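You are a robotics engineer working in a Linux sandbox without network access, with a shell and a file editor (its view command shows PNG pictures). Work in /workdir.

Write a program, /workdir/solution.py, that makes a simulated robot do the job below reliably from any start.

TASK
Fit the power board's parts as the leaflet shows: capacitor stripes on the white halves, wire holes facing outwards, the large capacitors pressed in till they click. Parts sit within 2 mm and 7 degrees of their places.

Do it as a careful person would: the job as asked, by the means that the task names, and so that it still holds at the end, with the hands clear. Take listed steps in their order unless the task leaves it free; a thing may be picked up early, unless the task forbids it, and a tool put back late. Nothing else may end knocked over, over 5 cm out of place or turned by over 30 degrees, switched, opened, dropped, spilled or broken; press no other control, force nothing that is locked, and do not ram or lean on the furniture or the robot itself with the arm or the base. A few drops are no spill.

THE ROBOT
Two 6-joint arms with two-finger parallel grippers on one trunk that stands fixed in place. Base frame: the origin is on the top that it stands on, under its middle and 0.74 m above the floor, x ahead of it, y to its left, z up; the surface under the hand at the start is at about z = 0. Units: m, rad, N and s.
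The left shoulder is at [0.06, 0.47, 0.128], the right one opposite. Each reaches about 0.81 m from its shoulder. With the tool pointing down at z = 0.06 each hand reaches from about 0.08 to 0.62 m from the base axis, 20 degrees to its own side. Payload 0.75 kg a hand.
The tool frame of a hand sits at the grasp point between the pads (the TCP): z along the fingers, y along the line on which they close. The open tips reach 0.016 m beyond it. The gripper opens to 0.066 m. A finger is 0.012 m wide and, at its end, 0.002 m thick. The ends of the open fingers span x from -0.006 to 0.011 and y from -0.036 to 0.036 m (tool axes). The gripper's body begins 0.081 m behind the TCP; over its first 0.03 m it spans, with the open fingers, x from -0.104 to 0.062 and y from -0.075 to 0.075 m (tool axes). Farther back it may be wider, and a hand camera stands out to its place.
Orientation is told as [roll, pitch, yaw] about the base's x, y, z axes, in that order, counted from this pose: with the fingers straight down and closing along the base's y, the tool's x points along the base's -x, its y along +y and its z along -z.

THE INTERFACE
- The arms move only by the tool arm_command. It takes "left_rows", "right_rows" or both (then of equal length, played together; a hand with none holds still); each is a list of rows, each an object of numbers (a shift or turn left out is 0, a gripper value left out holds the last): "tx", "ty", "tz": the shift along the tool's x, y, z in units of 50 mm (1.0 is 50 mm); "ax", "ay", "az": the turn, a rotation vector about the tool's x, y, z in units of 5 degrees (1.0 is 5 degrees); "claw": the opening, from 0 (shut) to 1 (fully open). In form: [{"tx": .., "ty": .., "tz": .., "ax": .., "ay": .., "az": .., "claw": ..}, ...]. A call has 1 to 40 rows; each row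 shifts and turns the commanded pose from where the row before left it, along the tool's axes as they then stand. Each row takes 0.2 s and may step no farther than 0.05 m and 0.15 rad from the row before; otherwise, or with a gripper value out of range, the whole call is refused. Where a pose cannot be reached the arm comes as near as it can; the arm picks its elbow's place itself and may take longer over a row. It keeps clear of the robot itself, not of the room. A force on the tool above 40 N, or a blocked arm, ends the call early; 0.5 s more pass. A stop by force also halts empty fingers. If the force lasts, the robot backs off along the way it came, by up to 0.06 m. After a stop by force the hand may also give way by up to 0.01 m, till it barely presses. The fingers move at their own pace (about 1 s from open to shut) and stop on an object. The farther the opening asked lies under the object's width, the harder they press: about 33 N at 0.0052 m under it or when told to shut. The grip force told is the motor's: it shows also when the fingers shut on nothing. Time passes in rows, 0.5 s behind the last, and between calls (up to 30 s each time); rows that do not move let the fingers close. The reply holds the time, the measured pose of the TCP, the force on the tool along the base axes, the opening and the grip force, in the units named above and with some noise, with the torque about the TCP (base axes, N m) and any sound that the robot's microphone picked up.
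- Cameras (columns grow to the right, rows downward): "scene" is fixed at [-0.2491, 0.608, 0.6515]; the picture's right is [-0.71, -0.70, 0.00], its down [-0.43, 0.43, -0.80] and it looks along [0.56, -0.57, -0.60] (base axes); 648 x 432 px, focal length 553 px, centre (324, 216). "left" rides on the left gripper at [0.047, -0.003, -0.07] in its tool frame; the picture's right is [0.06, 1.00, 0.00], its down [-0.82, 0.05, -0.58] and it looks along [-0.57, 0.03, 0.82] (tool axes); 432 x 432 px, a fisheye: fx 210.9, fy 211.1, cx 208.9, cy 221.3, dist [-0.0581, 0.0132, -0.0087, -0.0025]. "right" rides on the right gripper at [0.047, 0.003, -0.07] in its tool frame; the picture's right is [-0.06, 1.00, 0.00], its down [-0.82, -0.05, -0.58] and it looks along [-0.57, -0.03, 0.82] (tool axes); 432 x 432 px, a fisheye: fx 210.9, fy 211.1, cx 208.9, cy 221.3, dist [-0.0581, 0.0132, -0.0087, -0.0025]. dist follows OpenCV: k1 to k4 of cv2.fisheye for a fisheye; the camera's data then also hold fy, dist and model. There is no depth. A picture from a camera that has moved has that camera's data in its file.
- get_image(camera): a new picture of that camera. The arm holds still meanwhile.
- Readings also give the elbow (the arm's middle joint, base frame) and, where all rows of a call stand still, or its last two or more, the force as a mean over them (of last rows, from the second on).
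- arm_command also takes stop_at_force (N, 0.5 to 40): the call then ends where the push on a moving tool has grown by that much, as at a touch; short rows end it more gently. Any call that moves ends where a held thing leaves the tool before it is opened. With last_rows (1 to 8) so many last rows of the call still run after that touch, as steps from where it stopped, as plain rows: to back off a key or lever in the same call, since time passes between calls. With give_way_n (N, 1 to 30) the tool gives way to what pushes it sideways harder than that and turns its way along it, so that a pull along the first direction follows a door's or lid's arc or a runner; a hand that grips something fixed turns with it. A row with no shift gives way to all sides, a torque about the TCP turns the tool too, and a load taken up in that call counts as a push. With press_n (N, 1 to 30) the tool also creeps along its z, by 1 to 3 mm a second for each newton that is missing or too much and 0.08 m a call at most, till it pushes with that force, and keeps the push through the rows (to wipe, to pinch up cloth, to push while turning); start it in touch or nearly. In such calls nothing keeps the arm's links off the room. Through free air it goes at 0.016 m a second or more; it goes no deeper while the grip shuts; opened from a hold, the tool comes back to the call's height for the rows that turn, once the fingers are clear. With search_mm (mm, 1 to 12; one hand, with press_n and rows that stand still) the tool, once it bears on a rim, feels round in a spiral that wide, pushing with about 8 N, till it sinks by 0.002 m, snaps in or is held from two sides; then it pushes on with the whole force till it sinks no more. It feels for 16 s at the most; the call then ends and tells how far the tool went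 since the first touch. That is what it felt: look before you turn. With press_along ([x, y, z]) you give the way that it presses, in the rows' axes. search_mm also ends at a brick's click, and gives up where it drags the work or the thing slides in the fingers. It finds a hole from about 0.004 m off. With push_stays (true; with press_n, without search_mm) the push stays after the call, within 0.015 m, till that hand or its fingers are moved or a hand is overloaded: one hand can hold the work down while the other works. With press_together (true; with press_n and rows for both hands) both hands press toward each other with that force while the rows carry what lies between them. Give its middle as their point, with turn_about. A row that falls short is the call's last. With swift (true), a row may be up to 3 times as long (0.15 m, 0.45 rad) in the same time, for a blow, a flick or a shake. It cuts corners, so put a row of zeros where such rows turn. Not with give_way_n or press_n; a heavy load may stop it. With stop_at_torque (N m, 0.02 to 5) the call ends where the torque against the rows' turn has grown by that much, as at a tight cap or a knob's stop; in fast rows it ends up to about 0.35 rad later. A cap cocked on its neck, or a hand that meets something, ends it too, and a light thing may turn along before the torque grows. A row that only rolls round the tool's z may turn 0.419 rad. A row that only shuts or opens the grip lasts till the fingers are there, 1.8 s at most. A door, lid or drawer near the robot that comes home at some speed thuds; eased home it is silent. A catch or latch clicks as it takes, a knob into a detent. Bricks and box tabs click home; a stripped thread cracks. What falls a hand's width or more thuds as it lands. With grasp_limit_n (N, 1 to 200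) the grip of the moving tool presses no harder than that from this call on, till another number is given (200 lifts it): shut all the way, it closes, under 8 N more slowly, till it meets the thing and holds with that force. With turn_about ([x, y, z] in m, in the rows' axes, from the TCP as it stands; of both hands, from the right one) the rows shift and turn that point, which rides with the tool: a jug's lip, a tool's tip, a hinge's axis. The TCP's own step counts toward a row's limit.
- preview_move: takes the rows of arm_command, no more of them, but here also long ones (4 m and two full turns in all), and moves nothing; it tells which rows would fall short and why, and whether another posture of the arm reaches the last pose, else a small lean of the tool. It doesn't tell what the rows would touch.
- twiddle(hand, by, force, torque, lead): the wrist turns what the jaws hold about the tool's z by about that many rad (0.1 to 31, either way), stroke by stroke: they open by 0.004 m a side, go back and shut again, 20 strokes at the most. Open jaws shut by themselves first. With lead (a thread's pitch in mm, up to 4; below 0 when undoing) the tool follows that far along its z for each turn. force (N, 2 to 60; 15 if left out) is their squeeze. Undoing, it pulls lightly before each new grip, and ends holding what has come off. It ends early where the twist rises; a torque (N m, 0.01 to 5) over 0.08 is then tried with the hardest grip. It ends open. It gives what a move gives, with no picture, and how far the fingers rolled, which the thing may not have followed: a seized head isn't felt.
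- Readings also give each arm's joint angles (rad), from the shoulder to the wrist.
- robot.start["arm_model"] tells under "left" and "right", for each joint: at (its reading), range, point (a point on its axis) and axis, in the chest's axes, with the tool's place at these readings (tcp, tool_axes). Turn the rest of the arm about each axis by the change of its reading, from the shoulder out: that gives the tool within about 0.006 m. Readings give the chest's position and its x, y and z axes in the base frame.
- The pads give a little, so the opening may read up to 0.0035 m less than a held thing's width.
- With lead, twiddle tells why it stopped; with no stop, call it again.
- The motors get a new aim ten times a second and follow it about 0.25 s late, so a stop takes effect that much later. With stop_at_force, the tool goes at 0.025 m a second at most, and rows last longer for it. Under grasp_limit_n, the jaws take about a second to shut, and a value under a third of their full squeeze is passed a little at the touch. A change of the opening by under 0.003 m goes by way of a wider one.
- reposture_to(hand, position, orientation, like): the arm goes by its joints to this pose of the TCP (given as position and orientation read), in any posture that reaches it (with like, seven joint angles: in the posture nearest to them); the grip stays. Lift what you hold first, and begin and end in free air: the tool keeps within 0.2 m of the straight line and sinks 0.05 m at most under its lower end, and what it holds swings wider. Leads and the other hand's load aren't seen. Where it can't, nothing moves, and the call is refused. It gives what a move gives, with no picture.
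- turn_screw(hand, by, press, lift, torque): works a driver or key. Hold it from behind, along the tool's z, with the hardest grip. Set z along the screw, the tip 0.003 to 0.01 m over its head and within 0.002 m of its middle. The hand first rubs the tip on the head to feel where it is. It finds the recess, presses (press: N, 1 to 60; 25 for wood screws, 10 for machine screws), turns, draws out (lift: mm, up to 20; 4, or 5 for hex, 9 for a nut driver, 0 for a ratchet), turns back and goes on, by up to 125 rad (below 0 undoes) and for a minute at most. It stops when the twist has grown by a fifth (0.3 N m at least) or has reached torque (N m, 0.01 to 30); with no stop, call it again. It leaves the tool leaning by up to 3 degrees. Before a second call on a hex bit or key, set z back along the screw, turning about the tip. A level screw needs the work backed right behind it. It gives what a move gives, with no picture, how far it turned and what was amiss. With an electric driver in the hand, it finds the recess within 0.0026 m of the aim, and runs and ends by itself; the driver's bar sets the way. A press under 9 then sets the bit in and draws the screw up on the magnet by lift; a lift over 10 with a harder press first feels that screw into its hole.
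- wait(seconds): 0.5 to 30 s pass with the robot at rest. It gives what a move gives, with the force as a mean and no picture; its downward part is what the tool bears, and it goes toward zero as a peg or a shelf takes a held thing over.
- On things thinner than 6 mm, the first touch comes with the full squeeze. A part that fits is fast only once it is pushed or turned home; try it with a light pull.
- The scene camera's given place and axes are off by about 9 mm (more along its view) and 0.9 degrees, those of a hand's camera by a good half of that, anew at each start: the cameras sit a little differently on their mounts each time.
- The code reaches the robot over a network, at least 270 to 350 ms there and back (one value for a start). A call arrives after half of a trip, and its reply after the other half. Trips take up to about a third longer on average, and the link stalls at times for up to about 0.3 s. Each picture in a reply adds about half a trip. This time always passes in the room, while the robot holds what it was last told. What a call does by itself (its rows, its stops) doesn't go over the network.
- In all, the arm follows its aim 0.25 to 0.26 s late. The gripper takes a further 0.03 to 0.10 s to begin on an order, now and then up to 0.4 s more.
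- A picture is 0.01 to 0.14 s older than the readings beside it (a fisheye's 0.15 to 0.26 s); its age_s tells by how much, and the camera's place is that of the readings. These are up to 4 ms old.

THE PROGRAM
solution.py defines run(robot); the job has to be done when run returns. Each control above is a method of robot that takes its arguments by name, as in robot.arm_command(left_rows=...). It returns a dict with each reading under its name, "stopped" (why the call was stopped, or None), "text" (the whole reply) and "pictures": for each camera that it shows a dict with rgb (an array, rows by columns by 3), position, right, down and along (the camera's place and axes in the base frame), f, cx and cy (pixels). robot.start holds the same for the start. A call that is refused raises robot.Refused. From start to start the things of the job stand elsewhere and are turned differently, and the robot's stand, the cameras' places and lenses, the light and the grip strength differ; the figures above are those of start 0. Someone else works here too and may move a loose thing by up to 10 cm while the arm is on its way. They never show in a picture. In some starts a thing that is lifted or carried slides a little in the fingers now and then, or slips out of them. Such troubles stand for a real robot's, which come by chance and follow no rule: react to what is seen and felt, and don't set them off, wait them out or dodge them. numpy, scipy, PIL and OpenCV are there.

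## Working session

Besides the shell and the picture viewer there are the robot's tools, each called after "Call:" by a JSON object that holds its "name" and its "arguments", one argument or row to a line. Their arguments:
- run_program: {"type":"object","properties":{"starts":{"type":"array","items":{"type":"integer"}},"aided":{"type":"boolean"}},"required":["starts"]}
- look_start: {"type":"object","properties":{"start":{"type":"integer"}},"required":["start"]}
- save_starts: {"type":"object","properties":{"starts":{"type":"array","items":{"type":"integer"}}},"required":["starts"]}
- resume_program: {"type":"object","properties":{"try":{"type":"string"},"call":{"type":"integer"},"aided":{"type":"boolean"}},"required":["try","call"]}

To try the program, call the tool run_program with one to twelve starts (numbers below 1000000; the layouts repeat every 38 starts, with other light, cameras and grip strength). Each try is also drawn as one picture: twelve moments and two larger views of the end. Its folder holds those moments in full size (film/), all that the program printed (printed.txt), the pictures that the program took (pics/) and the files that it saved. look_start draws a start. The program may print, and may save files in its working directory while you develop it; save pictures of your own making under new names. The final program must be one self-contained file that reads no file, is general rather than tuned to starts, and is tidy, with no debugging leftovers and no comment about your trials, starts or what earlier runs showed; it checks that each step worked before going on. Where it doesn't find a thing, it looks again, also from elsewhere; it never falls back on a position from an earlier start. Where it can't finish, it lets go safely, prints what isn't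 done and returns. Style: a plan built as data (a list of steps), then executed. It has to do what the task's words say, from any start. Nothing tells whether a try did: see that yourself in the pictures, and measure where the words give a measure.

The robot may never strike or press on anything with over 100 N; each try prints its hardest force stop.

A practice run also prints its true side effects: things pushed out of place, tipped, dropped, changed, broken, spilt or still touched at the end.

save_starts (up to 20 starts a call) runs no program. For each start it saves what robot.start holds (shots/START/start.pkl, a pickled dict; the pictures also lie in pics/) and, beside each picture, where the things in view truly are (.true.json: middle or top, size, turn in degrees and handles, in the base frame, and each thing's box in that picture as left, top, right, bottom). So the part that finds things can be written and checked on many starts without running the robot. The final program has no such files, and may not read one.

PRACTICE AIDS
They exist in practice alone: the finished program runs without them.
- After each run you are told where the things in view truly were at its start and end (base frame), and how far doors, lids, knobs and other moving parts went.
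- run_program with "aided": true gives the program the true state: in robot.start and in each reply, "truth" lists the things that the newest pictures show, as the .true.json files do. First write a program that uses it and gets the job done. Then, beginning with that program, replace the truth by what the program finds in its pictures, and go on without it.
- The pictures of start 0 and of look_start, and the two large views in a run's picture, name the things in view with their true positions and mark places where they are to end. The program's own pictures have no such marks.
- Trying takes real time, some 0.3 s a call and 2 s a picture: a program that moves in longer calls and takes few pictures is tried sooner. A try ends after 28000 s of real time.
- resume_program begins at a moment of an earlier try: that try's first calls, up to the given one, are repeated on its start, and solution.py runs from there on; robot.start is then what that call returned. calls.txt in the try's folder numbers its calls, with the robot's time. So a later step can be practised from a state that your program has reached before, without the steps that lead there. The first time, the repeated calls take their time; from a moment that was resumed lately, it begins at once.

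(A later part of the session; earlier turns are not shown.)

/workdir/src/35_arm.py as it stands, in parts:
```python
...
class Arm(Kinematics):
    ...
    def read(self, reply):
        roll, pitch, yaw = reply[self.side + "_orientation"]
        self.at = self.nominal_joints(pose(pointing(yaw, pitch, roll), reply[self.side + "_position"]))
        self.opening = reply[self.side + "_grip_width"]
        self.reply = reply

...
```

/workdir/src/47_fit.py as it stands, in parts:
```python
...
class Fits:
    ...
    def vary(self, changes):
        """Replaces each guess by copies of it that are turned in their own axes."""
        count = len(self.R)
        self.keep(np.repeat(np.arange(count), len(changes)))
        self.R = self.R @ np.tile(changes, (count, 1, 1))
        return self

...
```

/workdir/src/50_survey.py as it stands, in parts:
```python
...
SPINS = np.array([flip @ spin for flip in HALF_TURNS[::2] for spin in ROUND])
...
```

```bash
cd /workdir; cat src/47_fit.py src/50_survey.py
```

```text
# ---------------------------------------------------------------- fitting models to pictures

DIRECTIONS = 8
TELLING = np.array([telling for _, _, telling in COLOURS.values()])


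def tints(rgb, grey):
    """Log brightness, log red/green and log blue/green beside the table's grey."""
    red, green, blue = np.moveaxis(np.log((rgb + np.float32(10)) / (grey + 10).astype(np.float32)), -1, 0)
    return np.stack([(red + green + blue) / 3, red - green, blue - green], -1)


def likeness(tint, colour):
    """How well each pixel matches a colour, from 0 to 1."""
    mean, scatter = np.array(COLOURS[colour][:2], np.float32)
    away = (((tint - mean) / scatter) ** 2).sum(-1)
    return 1 / (1 + away * away * away / 20)


def turns(vectors):
    """The rotation matrices of many rotation vectors."""
    angle = np.maximum(np.linalg.norm(vectors, axis=-1), 1e-9)[:, None, None]
    K = np.cross(AXES, vectors[:, None]) / angle
    return AXES + np.sin(angle) * K + (1 - np.cos(angle)) * K @ K


def slopes(image):
    return cv2.Scharr(image, -1, 1, 0) / 32, cv2.Scharr(image, -1, 0, 1) / 32


def crests(strength, across, level, least, allowed=True):
    """Where a strength peaks across its line: x, y, the normal, and a weight from 0 to 1."""
    least = np.maximum(least * level, 2.2 * np.percentile(strength, 30))
    y, x = np.nonzero((strength > least) & allowed)
    normal = np.c_[np.cos(across[y, x]), np.sin(across[y, x])]
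    places, peak = np.c_[x, y], strength[y, x]
    before, after = sample(strength, places - normal), sample(strength, places + normal)
    places = places + normal * ((before - after) / np.minimum(before - 2 * peak + after, -1e-9) / 2)[:, None]
    return np.c_[places, normal, peak ** 2 / (peak ** 2 + (1.5 * least[y, x]) ** 2)][(peak >= before) & (peak > after)]


def edges_and_lines(rgb):
    """A picture's edge points and the points of its thin lines, as crests tells them."""
    level = cv2.GaussianBlur(rgb.mean(-1), (0, 0), 2) + 30
    gx, gy = slopes(cv2.GaussianBlur(rgb, (0, 0), 0.9))
    xx, xy, yy = ((a * b).mean(-1) for a, b in ((gx, gx), (gx, gy), (gy, gy)))
    edges = crests(np.sqrt((xx + yy + np.hypot(xx - yy, 2 * xy)) / 2), np.arctan2(2 * xy, xx - yy) / 2, level, 0.01)
    gx, gy = slopes(cv2.GaussianBlur(rgb.mean(-1), (0, 0), 1.1))
    (xx, xy), (_, yy) = slopes(gx), slopes(gy)
    bend = (abs(xx + yy) + np.hypot(xx - yy, 2 * xy)) / 2
    across = np.arctan2(2 * xy, xx - yy) / 2 + np.pi / 2 * (xx + yy < 0)
    return edges, crests(bend, across, level, 0.003, np.hypot(gx, gy) < 1.3 * bend)


class Glimpse:
    """The piece of a picture around one place, redrawn without the lens' bend, with its features and colours.

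    All is told in one frame: that of the room, or that of a tool. The picture may have slid
    by about `slide`. If it is `swayed`, its camera shares an unknown shift with other glimpses.
    """

    def __init__(self, view, centre, radius, blockers, slide, frame=np.eye(4), swayed=False):
        camera = inverse(frame) @ view.pose
        self.eye, self.sway, self.slide = camera[:3, 3], swayed * frame[:3, :3].T, slide
        self.distance = np.linalg.norm(centre - self.eye)
        along = (centre - self.eye) / self.distance
        right = unit(np.cross(camera[:3, 1], along))
        self.axes = np.stack([right, np.cross(along, right), along], 1)
        self.focal = 1.25 * view.focal[0]
        self.half = int(min(self.focal * radius / self.distance, 170))
        grid = np.arange(-self.half, self.half + 1) / self.focal
        rays = unit(np.stack(np.broadcast_arrays(grid, grid[:, None], 1.0), -1)) @ self.axes.T
        uv = view.pixels(self.eye + rays, camera).astype(np.float32)
        self.rgb = cv2.remap(view.rgb.astype(np.float32), uv, None, cv2.INTER_CUBIC).clip(0, 255)
        tint = tints(cv2.GaussianBlur(self.rgb, (0, 0), 0.8), view.grey)
        self.matches = np.stack([likeness(tint, colour) * (1 + telling) - 1 for colour, (_, _, telling) in COLOURS.items()])
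        coarse = rays[::3, ::3]
        depth = blockers.in_cone(self.eye, along, 1.5 * self.half / self.focal).first_hit(self.eye, coarse.reshape(-1, 3))
        depth = np.minimum(depth.reshape(coarse.shape[:2]), 9) * view.shows(uv[::3, ::3])
        depth[[0, -1]] = depth[:, [0, -1]] = 0
        self.depth = cv2.erode(depth, np.ones((2, 2)), anchor=(0, 0)) / MM
        edges, lines = edges_and_lines(self.rgb)
        self.features = np.vstack([[[1e4, 1e4, 1, 0, 0]], edges, lines]).astype(np.float32)
        self.nearest = np.stack(self._lookups(edges, 1) + self._lookups(lines, 1 + len(edges)))

    def _lookups(self, features, first):
        """For each direction and pixel, the number of the nearest feature that runs about that way."""
        size, maps = 2 * self.half + 1, []
        x, y = np.rint(features[:, :2]).clip(0, size - 1).astype(int).T
        for angle in np.arange(DIRECTIONS) * np.pi / DIRECTIONS:
            chosen = np.nonzero(abs(features[:, 2:4] @ [np.cos(angle), np.sin(angle)]) > np.cos(27 * DEG))[0]
            numbers = np.zeros((size, size), np.int32)
            numbers[y[chosen], x[chosen]] = chosen + first
            labels = cv2.distanceTransformWithLabels((numbers == 0).astype(np.uint8), cv2.DIST_L2, 3,
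                                                     labelType=cv2.DIST_LABEL_PIXEL)[1]
            maps.append(np.r_[0, numbers[numbers > 0]].astype(np.int32)[labels])
        return maps

    def closeness(self, reach):
        """For each direction and pixel, how near and strong a feature is, from 0 to 1."""
        x, y, _, _, weight = self.features.T
        steps = np.arange(2 * self.half + 1, dtype=np.float32)
        squared = (x[self.nearest] - steps) ** 2 + (y[self.nearest] - steps[:, None]) ** 2
        return weight[self.nearest] / (1 + squared / reach ** 2) ** 2

    def project(self, X):
        """The pixels of points in the view's axes (mm), and whether nothing blocks them."""
        uv = X[..., :2] * (self.focal / np.maximum(X[..., 2:], 1)) + self.half
        cells = uv.clip(0, 2 * self.half).astype(int) // 3
        return uv, self.depth[cells[..., 1], cells[..., 0]] > np.sqrt((X * X).sum(-1)) - 1.5

    def edge_points(self, model, R, eyes):
        """The edge points in sight, for the model's turns into this view and the eye's places in the model's
        frame: the guess's number, the place, the pixel, the normal, the lookup, the length and the sort."""
        points, directions, lengths, sorts, seen = model.outline(eyes)
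        X = (points - eyes[:, None]) @ R.transpose(0, 2, 1)
        uv, free = self.project(X)
        h, n = np.nonzero(seen & free)
        X, T, sorts = X[h, n], (directions.astype(np.float32) @ R.transpose(0, 2, 1))[h, n], sorts[h, n]
        run = T[:, :2] - X[:, :2] / X[:, 2:] * T[:, 2:]
        short = np.hypot(run[:, 0], run[:, 1]) + 1e-6
        normal = np.c_[-run[:, 1], run[:, 0]] / short[:, None]
        sector = np.rint(np.arctan2(normal[:, 1], normal[:, 0]) * DIRECTIONS / np.pi).astype(int) % DIRECTIONS
        return h, X, uv[h, n], normal, sector + DIRECTIONS * (sorts == PIN), lengths[n] * short * self.focal / X[:, 2], sorts

    def pair(self, uv, normal, lookup):
        """Pairs edge points with features: the miss across the edge, the whole distance, and a weight."""
        x, y = np.rint(uv).astype(int).T
        feature = self.features[self.nearest[lookup, y, x]]
        way = feature[:, :2] - uv
        miss = (way * normal).sum(1)
        distance = np.maximum(abs(miss), np.hypot(way[:, 0], way[:, 1]) - 0.8)
        return miss, distance, feature[:, 4] * (normal * feature[:, 2:4]).sum(1) ** 8

    def surface_points(self, model, R, eyes):
        """The surface points in sight: the guess's number, the pixel, the colour and the area."""
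        points, normals, areas, colours = model.faces
        facing = eyes @ normals.T - (points * normals).sum(1)
        h, n = np.nonzero(facing > 0)
        ways = eyes[h] - points[n]
        X = -np.einsum("pij,pj->pi", R[h], ways)
        uv, free = self.project(X)
        free &= ~model.covered(points[n], ways)
        h, n = h[free], n[free]
        return h, uv[free], colours[n], areas[n] * facing[h, n] * self.focal ** 2 / X[free, 2] ** 3


class Fits:
    """Many guesses at one part's pose, which are drawn towards the edges in some glimpses.

    A guess has these unknowns: a turn and a shift, the cameras' common sway, and each picture's slide.
    """

    AREA_WORTH = 0.12
    PULL = np.array([0.5, 1.0, 1.0, 1.5])
    WORTH = np.array([0.8, 1.0, 1.5, 3.0])
    EXPECTED = np.array([0.25, 0.4, 0.35, 0.15])

    def __init__(self, kind, glimpses, R, centre, doubt, sway=3 * MM):
        """Doubt tells how far the turns about and the shifts along the frame's axes may be off."""
        self.kind, self.glimpses, self.R = kind, glimpses, np.array(R, float).reshape(-1, 3, 3)
        count = len(self.R)
        others = np.r_[[sway] * 3, np.repeat([glimpse.slide for glimpse in glimpses], 2)]
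        self.firmness = np.c_[np.broadcast_to(doubt, (count, 6)), np.tile(others, (count, 1))] ** -2.0
        self.centre, self.strayed = np.broadcast_to(centre, (count, 3)).copy(), np.zeros_like(self.firmness)
        self.bonus, self.score, self.share = np.zeros((3, count))

    def keep(self, index):
        for name in ("R", "centre", "firmness", "strayed", "bonus", "score", "share"):
            setattr(self, name, getattr(self, name)[index])
        return self

    def vary(self, changes):
        """Replaces each guess by copies of it that are turned in their own axes."""
        count = len(self.R)
        self.keep(np.repeat(np.arange(count), len(changes)))
        self.R = self.R @ np.tile(changes, (count, 1, 1))
        return self

    def shake(self, copies, angle, distance):
        """Replaces each guess by itself and by copies that are a little off, as far as the doubts allow."""
        count = len(self.R)
        self.keep(np.repeat(np.arange(count), copies))
        spread = np.minimum(np.repeat([angle, distance], 3), self.firmness[:, :6] ** -0.5)
        steps = np.random.default_rng(0).normal(size=spread.shape) * spread * (np.arange(count * copies) % copies > 0)[:, None]
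        self.strayed[:, 9:] *= ~steps.any(1)[:, None]
        return self._move(np.c_[steps, 0 * self.strayed[:, 6:]])

    def _move(self, steps):
        self.R, self.centre, self.strayed = turns(steps[:, :3]) @ self.R, self.centre + steps[:, 3:6], self.strayed + steps
        return self

    def pose(self, i=0):
        return pose(self.R[i], self.centre[i] - self.R[i] @ self.kind.middle)

    def stance(self, number):
        """The guesses as one glimpse sees them: model, turns and the eye's places in the model's frame (mm)."""
        glimpse, slid = self.glimpses[number], self.strayed[:, 9 + 2 * number:11 + 2 * number]
        way = glimpse.eye + self.strayed[:, 6:9] @ glimpse.sway.T - slid @ glimpse.axes[:, :2].T - self.centre
        eyes = (np.einsum("hij,hi->hj", self.R, way) + self.kind.middle) / MM
        return self.kind.model, (glimpse.axes.T @ self.R).astype(np.float32), eyes.astype(np.float32)

    def scan(self, shifts, count):
        """Moves each guess by the one of these shifts that suits it best, and keeps that many guesses."""
        guesses = len(self.R)
        score = self.bonus[:, None] - ((self.strayed[:, None, 3:6] + shifts) ** 2 * self.firmness[:, None, 3:6]).sum(-1)
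        for number, glimpse in enumerate(self.glimpses):
            slid = np.rint(shifts @ glimpse.axes[:, :2] * glimpse.focal / glimpse.distance).astype(int)
            rim = abs(slid).max() + 1
            maps = np.concatenate([glimpse.closeness(4.0 * 0.14 / glimpse.distance), glimpse.matches])
            maps = np.pad(maps, ((0, 0), (rim, rim), (rim, rim)))
            steps = np.array([1, maps.shape[2]])
            h, _, uv, _, lookup, length, sort = glimpse.edge_points(*self.stance(number))
            g, spots, colour, area = glimpse.surface_points(*self.stance(number))
            score -= np.bincount(h, length * (self.WORTH * self.EXPECTED)[sort], guesses)[:, None]
            places = (np.rint(np.vstack([uv, spots])).astype(int) + rim) @ steps + np.r_[lookup, colour + 2 * DIRECTIONS] * maps[0].size
            worth = np.r_[length * self.WORTH[sort], area * self.AREA_WORTH].astype(np.float32)
            table = csr_array((worth, (np.r_[h, g], places)), (guesses, maps.size))
            score += np.stack([table @ np.roll(maps.ravel(), -step) for step in slid @ steps], 1)
        steps = np.zeros_like(self.strayed)
        steps[:, 3:6] = shifts[score.argmax(1)]
        return self._move(steps).keep(np.argsort(-score.max(1))[:count])

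    def draw(self, *reaches):
        """One step for each reach: the distance in pixels up to which a feature pulls."""
        count, size = self.strayed.shape
        damping = np.diag(np.r_[[0.25] * 3, [0.006] * (size - 3)] ** -2.0)
        for reach in reaches:
            A, b = self.firmness[:, :, None] * np.eye(size), -self.firmness * self.strayed
            for number, glimpse in enumerate(self.glimpses):
                model, R, eyes = self.stance(number)
                h, X, uv, normal, lookup, length, sort = glimpse.edge_points(model, R, eyes)
                miss, distance, weight = glimpse.pair(uv, normal, lookup)
                slope = np.c_[normal, -(normal * X[:, :2]).sum(1) / X[:, 2]] * (glimpse.focal / X[:, 2:] / MM)
                lever = X * MM - np.einsum("hij,hj->hi", R, self.kind.middle - eyes * MM)[h]
                push, twist = slope @ glimpse.axes.T, np.cross(lever, slope) @ glimpse.axes.T
                weight = weight * length * self.PULL[sort] / (1 + (distance / reach) ** 2) ** 2
                rows = np.zeros((count, np.bincount(h, minlength=1).max() + 1, 12))
                rows[h, np.arange(len(h)) - np.searchsorted(h, h)] = (
                    np.c_[twist, push, -push @ glimpse.sway, slope[:, :2], miss] * (np.sqrt(weight / 6) / max(reach / 2, 0.6))[:, None])
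                product, used = rows.transpose(0, 2, 1) @ rows, np.r_[:9, 9 + 2 * number:11 + 2 * number]
                A[:, used[:, None], used] += product[:, :11, :11]
                b[:, used] += product[:, :11, 11]
            self._move(np.linalg.solve(A + damping, b[..., None])[..., 0])
        return self

    def rank(self, reach, count):
        """Scores the guesses and keeps that many of the best, leaving out those that are alike."""
        score, most = self.bonus - (self.firmness * self.strayed ** 2).sum(1), 1e-6
        for number, glimpse in enumerate(self.glimpses):
            h, _, uv, normal, lookup, length, sort = glimpse.edge_points(*self.stance(number))
            _, distance, weight = glimpse.pair(uv, normal, lookup)
            found, length = weight * np.exp(-(distance / reach) ** 2), length * self.WORTH[sort]
            score = score + np.bincount(h, length * (found - self.EXPECTED[sort]), len(score))
            most = most + np.bincount(h, length * (1 - self.EXPECTED[sort]), len(score))
            h, uv, colour, area = glimpse.surface_points(*self.stance(number))
            x, y = np.rint(uv).astype(int).T
            score = score + self.AREA_WORTH * np.bincount(h, area * glimpse.matches[colour, y, x], len(score))
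            most = most + self.AREA_WORTH * np.bincount(h, area * TELLING[colour], len(score))
        self.score, self.share, kept = score, score / most, []
        for i in np.argsort(-score):
            turned, away = np.einsum("hij,ij->h", self.R[kept], self.R[i]), abs(self.centre[kept] - self.centre[i])
            if not ((turned > 2.98) & (away.max(1, initial=0) < 0.002)).any():
                kept.append(i)
            if len(kept) == count:
                break
        return self.keep(kept)


# ---------------------------------------------------------------- finding things on the table

BLOCK_TOP = 0.012
HALF_TURNS = np.array([AXES, rz(np.pi), rx(np.pi), ry(np.pi)])
SPINS = np.array([flip @ spin for flip in HALF_TURNS[::2] for spin in ROUND])
FLAT = np.array([spin @ R for R in (AXES, rx(np.pi), *(r(a * DEG) for r in (rx, ry) for a in (90, -90))) for spin in ROUND])
ASLANT = np.array([heading @ ry(tilt * DEG) @ spin
                   for spin in ROUND[:12:2] for tilt in (20, 45, 70, 90) for heading in ROUND[::2]])
HOLDER = (box((-120, 120), (-72, 72), (-22, 0.5)) + box((-120, -98), (-72, 72), (0, 6)) + box((98, 120), (-72, 72), (0, 6)))
STAND = prism(rectangle((0, 195), (-211, 211), 0), rectangle((128, 195), (-211, 211), 267))

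# The colours by which the parts stand out from the table.
SIGNS = {
    ("yellow",): ["film capacitor"],
    ("sky",): ["screw terminal"],
    ("blue",): ["transformer"],
    ("purple",): ["small capacitor"],
    ("bright",): ["power relay"],
    ("black", "copper"): ["buzzer", "choke", "heat sink", "large capacitor"],
}


def disc(radius, step, axes=(0, 1)):
    """Shifts that fill a disc in the plane of two axes."""
    steps = np.arange(-round(radius / step), round(radius / step) + 1) * step
    return np.array([(a, b) for a in steps for b in steps if np.hypot(a, b) < radius + step / 2]) @ AXES[list(axes)]


def fit_resting(kind, glimpses, centre, floors=(0.0, BLOCK_TOP)):
    """The likeliest pose of a part that lies, stands or leans near a point."""
    R = FLAT[np.r_[0, 24, 96:120]] if kind.round else FLAT
    upright = R[R[:, 2, 2] > 0.9]
    heights = [floor + kind.lowest(R) for floor in floors] + [np.full(len(upright), floor + kind.middle[2]) for floor in floors[1:]]
    R, heights = np.vstack([R] * len(floors) + [upright] * (len(floors) - 1)), np.concatenate(heights)
    flat = Fits(kind, glimpses, R, centre * [1, 1, 0] + heights[:, None] * UP, [0.02, 0.02, 0.5, 0.01, 0.01, 0.0007])
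    flat.bonus = -40.0 * (R[:, 2, 2] < -0.9)
    flat.scan(disc(0.012, 0.002), 30).draw(3, 2).scan(disc(0.0045, 0.0015), 20).draw(2, 1.5).rank(1.5, 6)
    if kind.round:
        flat.vary(ROUND).draw(3, 2).rank(1.5, 10)
    flat.shake(4, 0.08, 0.0015).draw(2, 1.5, 1.2, 1).rank(1, 8)
    if flat.share[0] < -0.1:
        return flat
    R = ASLANT[:36] if kind.round else ASLANT
    aslant = Fits(kind, glimpses, R, centre * [1, 1, 0] + kind.lowest(R)[:, None] * UP, [0.5] * 3 + [0.01, 0.01, 0.004])
    aslant.scan(disc(0.012, 0.002), 30).draw(5, 3, 2).scan(disc(0.0045, 0.0015), 20).draw(3, 2).rank(1.8, 3)
    aslant.vary(SPINS if kind.round else CUBE).bonus = -40.0 * (aslant.R[:, 2, 2] < -0.3)
    aslant.draw(3, 2).rank(1.5, 6).shake(5, 0.08, 0.002).draw(2.5, 1.5, 1.2, 1).rank(1, 8)
    return aslant if aslant.score[0] > 1.12 * abs(flat.score[0]) + 5 else flat


class Mosaic:
    """The table from above, put together from pictures on a level plane."""

    STEP = 0.0025
    XS, YS = np.arange(-0.08, 0.7, STEP), np.arange(-0.6, 0.6, STEP)

    def __init__(self, views, height):
        self.points = np.stack(np.broadcast_arrays(self.XS[:, None], self.YS, height), -1)
        colours, weights = np.zeros(self.points.shape), np.zeros(self.points.shape[:2])
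        for view in views:
            near = np.linalg.norm(self.points - view.pose[:3, 3], axis=-1) < 0.42
            points = self.points[near]
            weight = view.worth(points)
            colours[near] += weight[:, None] * sample(view.rgb.astype(np.float32), view.pixels(points)) / view.grey
            weights[near] += weight
        self.seen = weights > 0.1
        colours = np.where(self.seen[..., None], colours / np.maximum(weights, 0.1)[..., None], 1)
        self.tint = tints(140 * colours, np.full(3, 140.0)).astype(np.float32)

    def blocks(self, colour):
        """The pose and half sizes (mm) of each big rectangle of a colour."""
        mask = cv2.morphologyEx((likeness(self.tint, colour) > 0.5).astype(np.uint8), cv2.MORPH_OPEN, np.ones((5, 5)))
        mask = cv2.morphologyEx(mask, cv2.MORPH_CLOSE, np.ones((3, 3)))
        for outline in cv2.findContours(mask, cv2.RETR_EXTERNAL, cv2.CHAIN_APPROX_SIMPLE)[0]:
            if cv2.contourArea(outline) * self.STEP ** 2 > 0.006:
                (x, y), sizes, angle = cv2.minAreaRect(np.ascontiguousarray(outline[..., ::-1]))
                middle = (self.XS[0] + x * self.STEP, self.YS[0] + y * self.STEP, 0)
                yield pose(rz(angle * DEG), middle), np.array(sizes) * self.STEP / MM / 2 + 1

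    def stands(self):
        """The poses of the leaflets' stands, found by the edges of their pale feet."""
        inner = cv2.erode(self.seen.astype(np.float32), np.ones((5, 5)))
        dy, dx = (np.clip(g, -0.05, 0.05) * inner for g in slopes(cv2.GaussianBlur(self.tint[..., 0], (0, 0), 1)))
        yaws, scores = np.arange(-6, 6.1, 0.5) * DEG, []
        for yaw in yaws:
            front, sides = np.zeros((2, 181, 181), np.float32)
            corners = np.array([(0.12, -0.21, 0), (0, -0.21, 0), (0, 0.21, 0), (0.12, 0.21, 0)]) @ rz(yaw).T
            ends = np.rint(corners[:, 1::-1] / self.STEP + 90).astype(int).tolist()
            for kernel, i, value in ((sides, 0, 1), (front, 1, 1), (sides, 2, -1)):
                cv2.line(kernel, ends[i], ends[i + 1], value)
            scores.append(sum(cv2.filter2D(g, -1, k, borderType=cv2.BORDER_CONSTANT) for g, k in ((dx, front), (dy, sides))))
        scores = np.array(scores) * (self.XS > 0.42)[:, None]
        while scores.max() > 1.5:
            k, i, j = np.unravel_index(scores.argmax(), scores.shape)
            yield pose(rz(yaws[k]), (self.XS[i], self.YS[j], 0))
            scores[..., abs(self.YS - self.YS[j]) < 0.41] = 0

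    def sign(self, colours):
        return cv2.GaussianBlur(np.max([likeness(self.tint, colour) for colour in colours], 0), (0, 0), 1.3)


def find_fixtures(views, board):
    """The solid things on the table; those of them on which no part of this job lies; and the parts' blocks."""
    mosaic = Mosaic(views, BLOCK_TOP)
    blocks = together(box((-a, a), (-b, b), (0, 12)).at(M) for M, (a, b) in mosaic.blocks("pink"))
    foreign = together(STAND.at(M) for M in Mosaic(views, 0.003).stands())
    for M, (a, b) in mosaic.blocks("steel blue"):
        foreign += (box((-a, a), (-b, b), (0, 12)) + box((12 - a, a - 12), (12 - b, b - 12), (0, 42))).at(M)
    return HOLDER.at(board) + blocks + foreign, foreign, blocks


def best_views(views, point, count):
    """Good pictures of a point that look from different sides."""
    worth = np.array([view.worth(point[None])[0] for view in views])
    sights = unit(np.array([point - view.pose[:3, 3] for view in views]))
    chosen = []
    while len(chosen) < count and worth.max() > 0.5:
        chosen.append(views[worth.argmax()])
        worth = worth * np.minimum(np.arccos(np.minimum(sights @ sights[worth.argmax()], 1)) / 0.5, 1) ** 2
    return chosen


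def find_parts(views, wanted, barred, screens, floors=(0.0, BLOCK_TOP)):
    """Parts of the wanted kinds, one for each name at most, outside the barred solids. Screens may hide them."""
    mosaics, options = [Mosaic(views, height) for height in (0.013, 0.027)], []
    for colours, names in SIGNS.items():
        names = [name for name in names if name in wanted]
        if not names:
            continue
        sign = cv2.GaussianBlur(np.max([mosaic.sign(colours) for mosaic in mosaics], 0), (0, 0), 1.5)
        peaks = (sign == cv2.dilate(sign, np.ones((11, 11)))) & (sign > 0.4)
        for point in mosaics[0].points[peaks]:
            if barred.gap(box((-1, 1), (-1, 1), (-6, -5)).at(shift(*point))) < 0.001:
                continue
            glimpses = [Glimpse(view, point, 0.046, view.blockers + screens, MM) for view in best_views(views, point, 3)]
            options += [fit_resting(KINDS[name], glimpses, point, floors) for name in names if glimpses]
    found, wanted = [], list(wanted)
    for fits in sorted(options, key=lambda fits: -fits.score[0] * fits.share[0]):
        part = Part(fits.kind, fits.pose())
        part.fits = fits
        if fits.share[0] > 0.2 and fits.kind.name in wanted and part.solids().gap(together(p.solids() for p in found)) > -0.004:
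            found.append(part)
            wanted.remove(fits.kind.name)
    find_parts.options = options
    return found
```

```bash
cd /workdir/dev; for f in lib.py s2.py rec.py hooks.py d1.py f2.py e9.py; do echo "#### $f"; cat $f; done
```

```text
#### lib.py
import glob as _g, os as _o
_o.environ.setdefault('OPENBLAS_NUM_THREADS','1')
for _f in sorted(_g.glob('/workdir/src/*.py')): exec(compile(open(_f).read(),_f,'exec'))
import sys,glob,json,pickle
sys.path.insert(0,'/workdir/tmp')
from mont import mont
from tr import truth
np.set_printoptions(precision=3,suppress=True,linewidth=200)
def save(name,im,k=1):
    if k!=1: im=cv2.resize(im,None,fx=k,fy=k,interpolation=cv2.INTER_CUBIC)
    cv2.imwrite('/workdir/tmp/'+name+'.png',np.ascontiguousarray(im[...,::-1] if im.ndim==3 else im))
def load_old(run):
    L=pickle.load(open(f'/workdir/runs/{run}/log.pkl','rb')); out=[]; last=L['start']
    K={h:Kinematics(h,L['start']) for h in SIDE}
    for e in L['log']:
        if e['kind']=='pic':
            v=View(e['rep']['pictures'][e['cam']]); v.read=last; v.tag=e.get('tag'); v.truth=e['rep'].get('truth'); out.append(v); v.name=e['cam']
            if e['cam'] in K:
                v.arm=K[e['cam']]; v.joints=v.arm.nominal_joints(v.told@inverse(v.arm.told_mount)); v.opening=last[e['cam']+'_grip_width']
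        else: last=e['rep']
    return L,K,out
def load(run):
    L=pickle.load(open(f'/workdir/runs/{run}/log.pkl','rb')); out=[]; last=L['start']
    K={h:Kinematics(h,L['start']) for h in SIDE}
    for h in K:
        if 'errors' in L['extra']: K[h].set_errors(L['extra']['errors'][h])
    for i,e in enumerate(L['log']):
        if e['kind']=='pic':
            v=View(e['rep']['pictures'][e['cam']]); v.read=last; v.tag=e.get('tag'); v.truth=e['rep'].get('truth'); out.append(v); v.name=e['cam']; v.call=i+1; v.hands=e.get('hands')
            if e['cam'] in K:
                v.arm=K[e['cam']]; v.joints=v.arm.nominal_joints(v.told@inverse(v.arm.told_mount)); v.opening=last[e['cam']+'_grip_width']; v.pose=v.arm.camera(v.joints)
        else: last=e['rep']
    return L,K,out
def gam(im,g=0.6): return np.clip((im/255.)**g*255,0,255).astype(np.uint8)
def crop(v,c,half=0.035,n=300,camera=None):
    M=v.pose if camera is None else camera
    c=np.array(c,float); z=unit(c-M[:3,3]); x=unit(M[:3,0]-z*(z@M[:3,0])); y=np.cross(z,x)
    a,b=np.meshgrid(*[np.linspace(-half,half,n)]*2)
    uv=v.pixels(c+a[...,None]*x+b[...,None]*y,M).astype(np.float32)
    return cv2.remap(v.rgb,uv[...,0],uv[...,1],cv2.INTER_CUBIC)
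def sheet(ims,cols,k=1): mont([np.ascontiguousarray(i[...,::-1]) for i in ims],k,cols)
def blockers_of(v):
    return fingers(round(v.opening,3)).at(v.arm.tool(v.joints)) if v.arm is not None else Solids()
def overlay(fits,n,i=0,k=3,plain=False):
    g=fits.glimpses[n]
    im=cv2.resize(gam(g.rgb),None,fx=k,fy=k,interpolation=cv2.INTER_CUBIC)
    if plain: return im
    import copy; f=copy.copy(fits); f.keep([i])
    _,R,eyes=f.stance(n); P,D,Ln,sorts,seen=f.kind.model.outline(eyes)
    X=(P-eyes[:,None])@R.transpose(0,2,1); uv,free=g.project(X)
    for p,s,t in zip(uv[0],(seen&free)[0],sorts[0]):
        if s: cv2.circle(im,tuple(int(x) for x in ((p+0.5)*k-0.5)*16),int(6*k),[(0,255,0),(255,0,0),(255,255,0),(0,255,255)][t],-1,cv2.LINE_AA,4)
    return im
def close_sets(runs=(7,11,21,22,23,25,4,36)):
    for run in runs:
        L,K,V=load(f'016_start{run}'); T={}
        for v in V:
            for t in v.truth or []: T[(t['name'],tuple(t['centre']))]=t
        for t in L['start']['truth']: T[(t['name'],tuple(t['centre']))]=t
        for tag in dict.fromkeys(v.tag for v in V if isinstance(v.tag,tuple)):
            yield run,T[tag],[v for v in V if v.tag==tag],[v for v in V if v.tag in('survey','cal')]
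def explain(f,i=0):
    import copy; f=copy.copy(f); f.keep([i]); s='prior %.0f'%-(f.firmness*f.strayed**2).sum()
    for n,g in enumerate(f.glimpses):
        h,_,uv,nr,lk,l,sort=g.edge_points(*f.stance(n)); _,d,w=g.pair(uv,nr,lk); fo=w*np.exp(-d**2)
        h,uv,c,a=g.surface_points(*f.stance(n)); x,y=np.rint(uv).astype(int).T
        s+=' |'+''.join(' %s %.0f/%.0f'%('FCMP'[j],(fo*l)[sort==j].sum(),l[sort==j].sum()) for j in range(4))+' col %.0f/%.0f'%((a*g.matches[c,y,x]).sum(),(a*TELLING[c]).sum())
    print('%.0f'%f.score[0],s,(f.strayed[0,9:]/MM).round(1))
def blockers_of(v):
    if v.arm is None: return Solids()
    B=(fingers(round(v.opening,3))+PALM[[0,2,3]]).at(v.arm.tool(v.joints))
    for h,(M,o,q) in (v.hands or {}).items():
        if h!=v.name: B=B+together(v.others[h].bodies(q,hand(round(o,3))))
    return B
_load=load
def load(run):
    L,K,V=_load(run)
    for v in V: v.others=K; v.blockers=blockers_of(v)
    return L,K,V
#### s2.py
from lib import *
ims=[]
for run in [int(x) for x in sys.argv[1:]] or (25,7,11,21,22,23,4,36):
    L,K,V0=load(f'016_start{run}'); V=[v for v in V0 if v.tag in('cal','survey')]; t0=time.process_time()
    fix,foreign,blocks=find_fixtures(V,L['extra']['board']); t1=time.process_time()
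    barred=foreign+HOLDER.at(L['extra']['board'])+POST+together(k.base for k in K.values())
    P=find_parts(V,[n for n,*_ in LEAFLET],barred,fix+POST); t2=time.process_time()
    T={}
    for v in [v for v in V0 if v.tag in('cal','survey')]:
        for t in v.truth or []: T[(t['name'],*np.round(t['centre'],2))]=t
    print(run,'time %.1f %.1f'%(t1-t0,t2-t1),len(find_parts.options),'found',len(P),'min share %.2f'%min(p.fits.share[0] for p in P),'stands',[(c[0,:2].round(3)+c[3,:2].round(3))/2 for c in foreign.corners if c[:,2].max()>0.2],[np.array(t['centre'][:2])-[0.0965,0] for t in T.values() if t['name']=='leaflet'])
    for t in T.values():
        if t['name'] in PINS:
            d=[np.linalg.norm(moved(p.pose,[0,0,(p.kind.size[2]-0.006)/2])-t['centre']) for p in P if p.kind.name==t['name']]
            if min(d,default=1)>0.009: print('   missed',t['name'],t['centre'],t['tilt'],np.round(d,3))
    print('   best rejected',sorted([(round(float(f.share[0]),2),f.kind.name,f.centre[0].round(2).tolist()) for f in find_parts.options if all(np.linalg.norm(f.centre[0]-p.centre)>0.02 for p in P)])[::-1][:2])
    m=Mosaic(V,0.013); im=(np.exp(m.tint[...,:1]+m.tint[...,[1,0,2]]*[1,0,1])*120).clip(0,255).astype(np.uint8); im=cv2.resize(im,None,fx=1.6,fy=1.6)
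    for c,col in [(c,(255,0,0)) for c in fix.corners]+[(c,(255,255,0)) for p in P for c in p.solids().corners]:
        cv2.polylines(im,[cv2.convexHull((((c[:,1::-1]-[m.YS[0],m.XS[0]])/m.STEP+0.5)*1.6).astype(np.int32))],True,col)
    ims.append(im[::-1,::-1])
sheet(ims[:4],2)
#### rec.py

import pickle as _pickle
class Recorder:
    def __init__(s, robot): s._r = robot; s.start = robot.start; s.Refused = robot.Refused; s.log = []; s.last = robot.start; s.tag = None; s.extra = {}
    def __getattr__(s, name):
        def call(**k):
            rep = getattr(s._r, name)(**k); s.last = {**s.last, **rep}
            s.log.append(dict(kind='pic' if name == 'get_image' else name, args=k, rep=rep, cam=k.get('camera'), tag=s.tag)); return rep
        return call
    def dump(s): _pickle.dump(dict(start=s.start, log=s.log, extra=s.extra), open('log.pkl', 'wb'))
np.set_printoptions(precision=2, suppress=True, linewidth=200)
def run(robot):
    r = Recorder(robot)
    try: main(r)
    finally: r.dump()
#### hooks.py

_follow = Arm.follow
def _logged(self, path, *a, **k):
    q0, aim0, b = self.at.copy(), self.aim.copy(), self.bias.copy(); rep = _follow(self, path, *a, **k)
    self.robot.extra.setdefault('moves', []).append((self.side, q0, aim0, np.array(path), self.aim.copy(), self.at.copy(), b, k)); return rep
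Arm.follow = _logged
_look = Arm.look
def _look2(self):
    v = _look(self); r = self.robot
    r.log[-1].update(pose=v.pose, hands={h: (a.here(), a.opening, a.at.copy()) for h, a in getattr(r, 'arms_', {}).items()}); return v
Arm.look = _look2
def sounds(rep): return [l for l in rep['text'].split('\n') if not l.startswith(('left_', 'right_', 'chest', 'clock', 'left joints', 'right joints'))]
#### d1.py
def calibrate(c):
    r = c.robot; r.tag = 'cal'; C = None
    for a in c.arms: c.park(a)
    for a in c.arms:
        g = a.sign; mid = np.array([0.25, 0, 0.02]) if C is None else C.board[:3, 3]; shun = []
        for _ in range(4):
            v = c.look_at(a, mid, 0.19, shun); ok = False; Bs = board_guesses(v); shun = [v]
            for B in Bs:
                T = Calibration(c.arms, B) if C is None else C
                ok = T.add(v, 0.02 if C is None else 0.06)
                if ok: C = T; break
            if ok: break
            if Bs: mid = Bs[0][:3, 3]
            print('again', a.side, mid)
        b = C.board[:3, 3]; n = 1
        for yaw, pitch, roll, d, dx, dy in ((150, 20, 0, .09, 0, -.04), (110, -10, 15, .11, 0, .02), (70, 25, -20, .1, -.02, -.04), (30, -15, 20, .09, .02, 0), (0, 10, 0, .13, 0, -.03), (20, 30, 10, .08, 0, -.05), (-80, 0, 35, .1, 0, -.03)):
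            R = pointing(g * yaw * DEG, pitch * DEG, roll * g * DEG); B = pose(R, np.array([b[0] + dx, b[1] + g * dy, .02]) - R @ [-0.45, 0, 0.89] * d); B[2, 3] = max(B[2, 3], 0.085)
            if a.reach(B) is not None: c.travel(a, a.reach(B), rest=3); n += C.add(a.look(), 0.03 if n < 2 else 0.014)
        r.tag = 'survey'
        for x, y in ((0.34, 0.08), (0.48, 0.08), (0.48, 0.24), (0.48, 0.4), (0.34, 0.44), (0.34, 0.24), (0.2, 0.38), (0.2, 0.24), (0.06, 0.24), (0.12, 0.08)):
            if a.side == 'left' or y < 0.3: c.look_at(a, (x, y * SIDE[a.side], 0), 0.24)
        r.tag = 'cal'; c.park(a)
    r.extra['errors'] = {a.side: a.errors for a in c.arms}; r.extra['board'] = C.board
def main(r):
    c = Cell(r); r.arms_ = {a.side: a for a in c.arms}; calibrate(c)
    r.tag = 'scene'; r.get_image(camera='scene')
    seen = {(t['name'], round(t['centre'][0], 2), round(t['centre'][1], 2)): t for e in [dict(rep=r.start)] + r.log for t in e['rep'].get('truth', []) if t['name'] in PINS}
    for t in sorted(seen.values(), key=lambda t: -t['centre'][1]):
        p = np.array(t['centre']); a = c.nearest_arm(p); r.tag = (t['name'], tuple(t['centre']))
        v = c.look_at(a, p, 0.14)
        if v: c.look_at(a, p, 0.14, [v])
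        else: print('no view', r.tag)
#### f2.py
from lib import *
import copy
FLAT=np.array([rz(y*DEG)@R for R in (AXES,rx(np.pi),rx(np.pi/2),rx(-np.pi/2),ry(np.pi/2),ry(-np.pi/2)) for y in range(0,360,15)])
LEAN=np.array([rz(y*DEG)@ry(t*DEG)@rz(s*DEG) for t in (20,45,70,90) for y in range(0,360,30) for s in range(0,180,30)])
LEANR=np.array([rz(y*DEG)@ry(t*DEG) for t in (20,45,70) for y in range(0,360,20)])
FLIPS=np.array([AXES,rz(np.pi),rx(np.pi),ry(np.pi)])
SPINS=np.array([f@r for f in FLIPS[::2] for r in ROUND])
def lowest(k,R):
    low=((k.solids.corners.reshape(-1,3)-k.middle)@R[:,2].T).min(0)
    return np.where(abs(R[:,2,2])<0.05,-k.size[0]/2,low) if k.round else low
def grid(n,step): return np.array([(x,y,0) for x in range(-n,n+1) for y in range(-n,n+1) if np.hypot(x,y)<n+0.5])*step
def search(k,gs,c):
    R=FLAT[np.r_[0,24,96:120]] if k.round else FLAT
    low=lowest(k,R); up=R[:,2,2]>0.9
    z=np.r_[-low,0.012-low,0.006-low[up]]; R=np.vstack([R,R,R[up]])
    a=Fits(k,gs,R,np.c_[np.tile(c[:2],(len(z),1)),z],[0.02,0.02,0.5,0.008,0.008,0.0007]).scan(grid(5,0.002),40).draw(3,2).scan(grid(3,0.0015),40).draw(2,1.5).rank(1.5,8)
    if k.round: a.vary(ROUND).draw(3,2).rank(1.5,12)
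    a.shake(4,0.08,0.0015).draw(2,1.5,1.2,1).rank(1.0,4)
    R=LEANR if k.round else LEAN
    b=Fits(k,gs,R,np.c_[np.tile(c[:2],(len(R),1)),-lowest(k,R)],[0.5]*3+[0.008,0.008,0.003]).scan(grid(5,0.002),40).draw(5,3,2).scan(grid(3,0.0015),40).draw(3,2).rank(1.8,4)
    b.vary(SPINS if k.round else CUBE).draw(3,2).rank(1.5,6).shake(6,0.08,0.002).draw(2.5,1.5,1.2,1).rank(1.0,4)
    return a,b
if __name__=='__main__':
  names=sys.argv[1:] or KINDS; rng=np.random.default_rng(0); rows=[]
  for run,t,vs,_ in close_sets():
    k=KINDS[t['name']]; c=np.array(t['centre'])+rng.normal(size=3)*0.002; t0=time.process_time()
    gs=[Glimpse(v,c,k.radius+0.016,blockers_of(v),0.8*MM) for v in vs]
    a,b=search(k,gs,c); f=a if a.score[0]+0.12*abs(a.score[0])+5>b.score[0] else b
    M=f.pose(); d=(moved(M,[0,0,(k.size[2]-0.006)/2])-t['centre'])/MM
    rows.append((run,vs[0].name,t,f,a,b,d,time.process_time()-t0))
  ims=[]
  for run,side,t,f,a,b,d,dt in rows:
    near=[r[6] for r in rows if r[:2]==(run,side)]; e=d-np.median(near,0) if len(near)>2 else d*0; M=f.pose(); k=f.kind
    tilt=np.arccos(M[2,2])/DEG; dy=(np.arctan2(M[1,0],M[0,0])/DEG-t['yaw']+180)%360-180
    if k.name in('film capacitor','choke','buzzer'): dy=(dy+90)%180-90
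    if k.name in('choke','buzzer') and t['tilt']<20 or abs(M[2,0])>0.9: dy=0
    bad=np.linalg.norm(e)>3.5 or abs(tilt-t['tilt'])>7 or abs(dy)>(25 if k.round else 7)
    if bad:
        print(len(ims)//2,run,t['name'],t['centre'],t['yaw'],t['tilt'],'| e',e.round(1),'tilt %.0f dy %.0f'%(tilt,dy),'flat' if f is a else 'lean',a.score.round(),b.score.round(),f.share[0].round(2))
        ims+=[cv2.resize(overlay(f,n),(195,195),interpolation=cv2.INTER_AREA) for n in range(2)]
  print('bad',len(ims)//2,'of',len(rows),'time',np.mean([r[-1] for r in rows]))
  for n in KINDS: print(n,np.sort([r[3].share[0] for r in rows if r[2]['name']==n]).round(2)[[0,1,2,-1]])
  sheet(ims[:48],8)
#### e9.py
HALF = {'film capacitor': (13, 5.5), 'buzzer': (9, 9), 'screw terminal': (11.5, 6), 'choke': (10, 10), 'small capacitor': (8, 8), 'power relay': (6.5, 14.5), 'transformer': (20.5, 17.5), 'heat sink': (17.5, 6.5), 'large capacitor': (12.5, 12.5)}
def about(p, R): return shift(*p) @ pose(R) @ shift(*-np.array(p))
def main(r):
    x = X(r); L, R = x.arms['left'], x.arms['right']
    x.calibrate()
    seen = {(t['name'], round(t['centre'][0], 2), round(t['centre'][1], 2)): t for e in [dict(rep=r.start)] + r.log for t in e['rep'].get('truth', []) if t['name'] in PINS and t['foot_top_z'][0] > 0.004}
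    for t in seen.values():
        name, near = t['name'], np.array(t['centre'][:2]); a = L if near[1] > 0 else R; o = x.other(a)
        if name == 'buzzer': continue
        x.go(a, pose(pointing(), (*(near - [0.02, 0]), 0.13)), rest=1); r.tag = ('look', name); a.look(); a.read(r.wait(seconds=0.5))
        P, t = x.true(name, near); Hh = t['size'][2] - 0.0055
        def blocks(): return [b for b in r.last['truth'] if 'parts block' in b['name'] and (b['centre'][1] > 0) == (near[1] > 0)]
        def state(what):
            t = x.true(name, near)[1]; T = a.reply[a.side + '_wrist_torque']; print('  ', what, 'z%.0f' % (t['centre'][2] * 1e3), 't', t.get('tilt'), [('%.0f' % (b['centre'][2] * 1e3), b['tilt']) for b in blocks()], 'F', a.reply[a.side + '_contact_force'][2], 'T%.2f' % np.hypot(*T[:2]), a.opening, a.reply['stopped'] or '')
        best = None; AMP = 30 * DEG
        F = P; half = HALF[name][0] * MM
        S = [shift(z=(0.0015 * i + 0.003 * abs(np.sin(t)) * 2)) @ about((0, 0, -0.001), ry(t)) for i in range(6) for t in np.linspace(AMP * (-1) ** (i + 1) * (i > 0), AMP * (-1) ** i, 9)[1:]]
        for k in (90, -90):
            G = pose(pointing(k * DEG), (0, 0, Hh + 0.016 - min(Hh - 0.005, 0.026))) @ shift(x=-0.004)
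            qs = [a.reach(F @ M @ G) for M in [np.eye(4), shift(z=0.04)] + S[:16]]
            if all(q is not None for q in qs):
                obs = x.leaf + TABLE.at(shift(z=0.012)) + box((-120, 120), (-72, 72), (-22, 6)).at(x.C.board); c = min(clearance(a, q, hand(2 * half), obs) for q in qs)
                score = min(c, 0.002) - 0.0001 * np.abs(np.diff(qs, axis=0)).sum()
                if not best or score > best[0]: best = (score, G, c, qs)
        print(name, near, t['yaw'], best and round(best[2], 3))
        if not best: continue
        G = best[1]; T = F @ G; op = 2 * half + 0.018; hold = None
        if a is R and blocks():
            b = blocks()[0]; B = x.W @ pose(rz(b['yaw'] * DEG), b['centre']); hb = np.array(b['size'][:2]) / 2; p = moved(inverse(B), P[:3, 3])[:2]
            things = together([box((-20, 20), (-20, 20), (0, t['foot_top_z'][1] * 1e3)).at(shift(*t['centre'][:2])) for t in r.last['truth'] if t['name'] in PINS]) + box((-120, 120), (-72, 72), (-22, 6)).at(x.C.board)
            obs = TABLE + things + x.leaf + together([together(a.bodies(q, hand(2 * half))) for q in (best[3][0], best[3][1], best[3][9], best[3][17])])
            for v in np.linspace(-1, 1, 15) * (hb[1] - 0.015):
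                h = np.array([0, v]); lever = min((hb[1] - v) / max(hb[1] - p[1], 1e-3), (hb[1] + v) / max(hb[1] + p[1], 1e-3))
                if hold and lever < hold[0]: continue
                tip = moved(B, [0, v, 0.006]); d = tip - o.shoulder; az = np.arctan2(d[1], d[0]) - o.sign * np.pi / 2
                for tilt, roll, dz in itertools.product((35, 45, 50), (0, 90, -90), (0, 20, -20)):
                    H = slanted(o.side, tilt, roll, tip, az / DEG + dz) @ shift(x=-0.005, z=-0.016); qo = o.reach(H)
                    if qo is not None and o.reach(shift(z=0.02) @ H) is not None and clearance(o, qo, hand(0.0), obs) > 0.004 and (not hold or lever > hold[0]): hold = (lever, H, tilt, roll); break
            print('  hold', hold and (round(hold[0], 2), hold[2:]))
        x.go(a, shift(z=0.045) @ T, low=False, opening=op, rest=1); x.line(a, T, rest=1); a.settle(T, within(2, 1.2, 1.5), tries=2); a.grip(0); a.look(); state('grasped')
        if hold:
            H = hold[1]; way = find_way(o, o.reach(shift(z=0.02) @ H), hand(0.0), x.obstacles(o, False) + things); o.grip(0); o.follow(way); x.line(o, shift(z=0.002) @ H, rest=1)
            o.read(r.arm_command(**{o.side + '_rows': [STILL] * 12}, press_n=20, press_along=(H[:3, :3].T @ -UP).tolist(), push_stays=True)); print('  pressed', o.reply[o.side + '_contact_force'], (o.here() - H)[:3, 3] * 1e3, sounds(o.reply)); a.look()
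        for i in range(6):
            a.follow([a.joints(F @ M @ G) for M in S[8 * i:8 * i + 8]], free=False, rest=1); state('stroke %d' % i)
        x.line(a, shift(z=0.008) @ T, free=False); x.line(a, shift(z=0.018) @ T, step=0.004, free=False, rest=1); state('lifted')
        done = not any(b['centre'][2] > 0.0075 or b['tilt'] > 1 for b in blocks()); D = T
        if hold: o.take_aim(); x.line(o, shift(z=0.03) @ H, free=False); x.park(o); o.grip(0.066)
        if done:
            D = shift(z=0.05) @ T; x.line(a, D); D[:2, 3] = (0.1, near[1] * 0.6); D[2, 3] = T[2, 3]
            if a.reach(D) is not None: x.go(a, shift(z=0.04) @ D, low=False); x.line(a, D)
            else: D = shift(z=0.01) @ T; x.line(a, D)
        else: x.line(a, T, free=False)
        a.grip(op); x.line(a, shift(z=0.06) @ D); x.park(a)
```

```bash
cd /workdir/dev; python - <<'E'
p='/workdir/src/50_survey.py'; s=open(p).read()
s=s.replace("""    aslant.vary(SPINS if kind.round else CUBE).bonus = -40.0 * (aslant.R[:, 2, 2] < -0.3)
""","""    aslant.vary(SPINS if kind.round else CUBE)
    aslant.bonus = -40.0 * (aslant.R[:, 2, 2] < -0.3)
""")
open(p,'w').write(s)
E
time python s2.py 25 11 22 4
```

```text
25 time 3.1 39.9 89 found 13 min share 0.33 stands [array([0.502, 0.033]), array([ 0.485, -0.56 ]), array([0.458, 0.46 ])] [array([0.501, 0.036])]
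   missed small capacitor [0.532, 0.342, 0.008] 90 [0.346]
   missed power relay [0.394, 0.393, 0.016] 0 [0.371 0.691 0.241]
   missed heat sink [0.403, -0.25, 0.016] 44 [0.832]
   best rejected [(0.45, 'power relay', [0.7, -0.22, 0.02]), (0.37, 'heat sink', [0.25, -0.45, 0.02])]
11 time 3.0 54.8 144 found 14 min share 0.37 stands [array([ 0.525, -0.018]), array([ 0.495, -0.56 ]), array([0.497, 0.395])] [array([ 0.52 , -0.017])]
   best rejected [(0.58, 'large capacitor', [0.33, -0.54, 0.02]), (0.55, 'heat sink', [0.32, -0.54, 0.03])]
22 time 2.8 62.5 167 found 12 min share 0.37 stands [array([0.518, 0.023]), array([ 0.487, -0.562]), array([0.48 , 0.448])] [array([0.514, 0.024])]
   missed film capacitor [0.52, 0.281, 0.006] 90 []
   missed small capacitor [0.481, 0.382, 0.008] 90 [0.559]
   missed large capacitor [0.258, 0.257, 0.03] 0 [0.256 0.422]
   best rejected [(0.4, 'large capacitor', [0.27, -0.45, 0.01]), (0.4, 'heat sink', [0.28, -0.31, 0.01])]
4 time 2.5 51.6 114 found 14 min share 0.35 stands [array([0.513, 0.132]), array([ 0.49 , -0.562]), array([0.58, 0.56])] [array([0.507, 0.136])]
   best rejected [(0.5, 'heat sink', [0.26, -0.45, 0.02]), (0.47, 'buzzer', [0.28, -0.46, 0.01])]
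real	3m44.807s
user	3m43.766s
sys	0m0.796s
```

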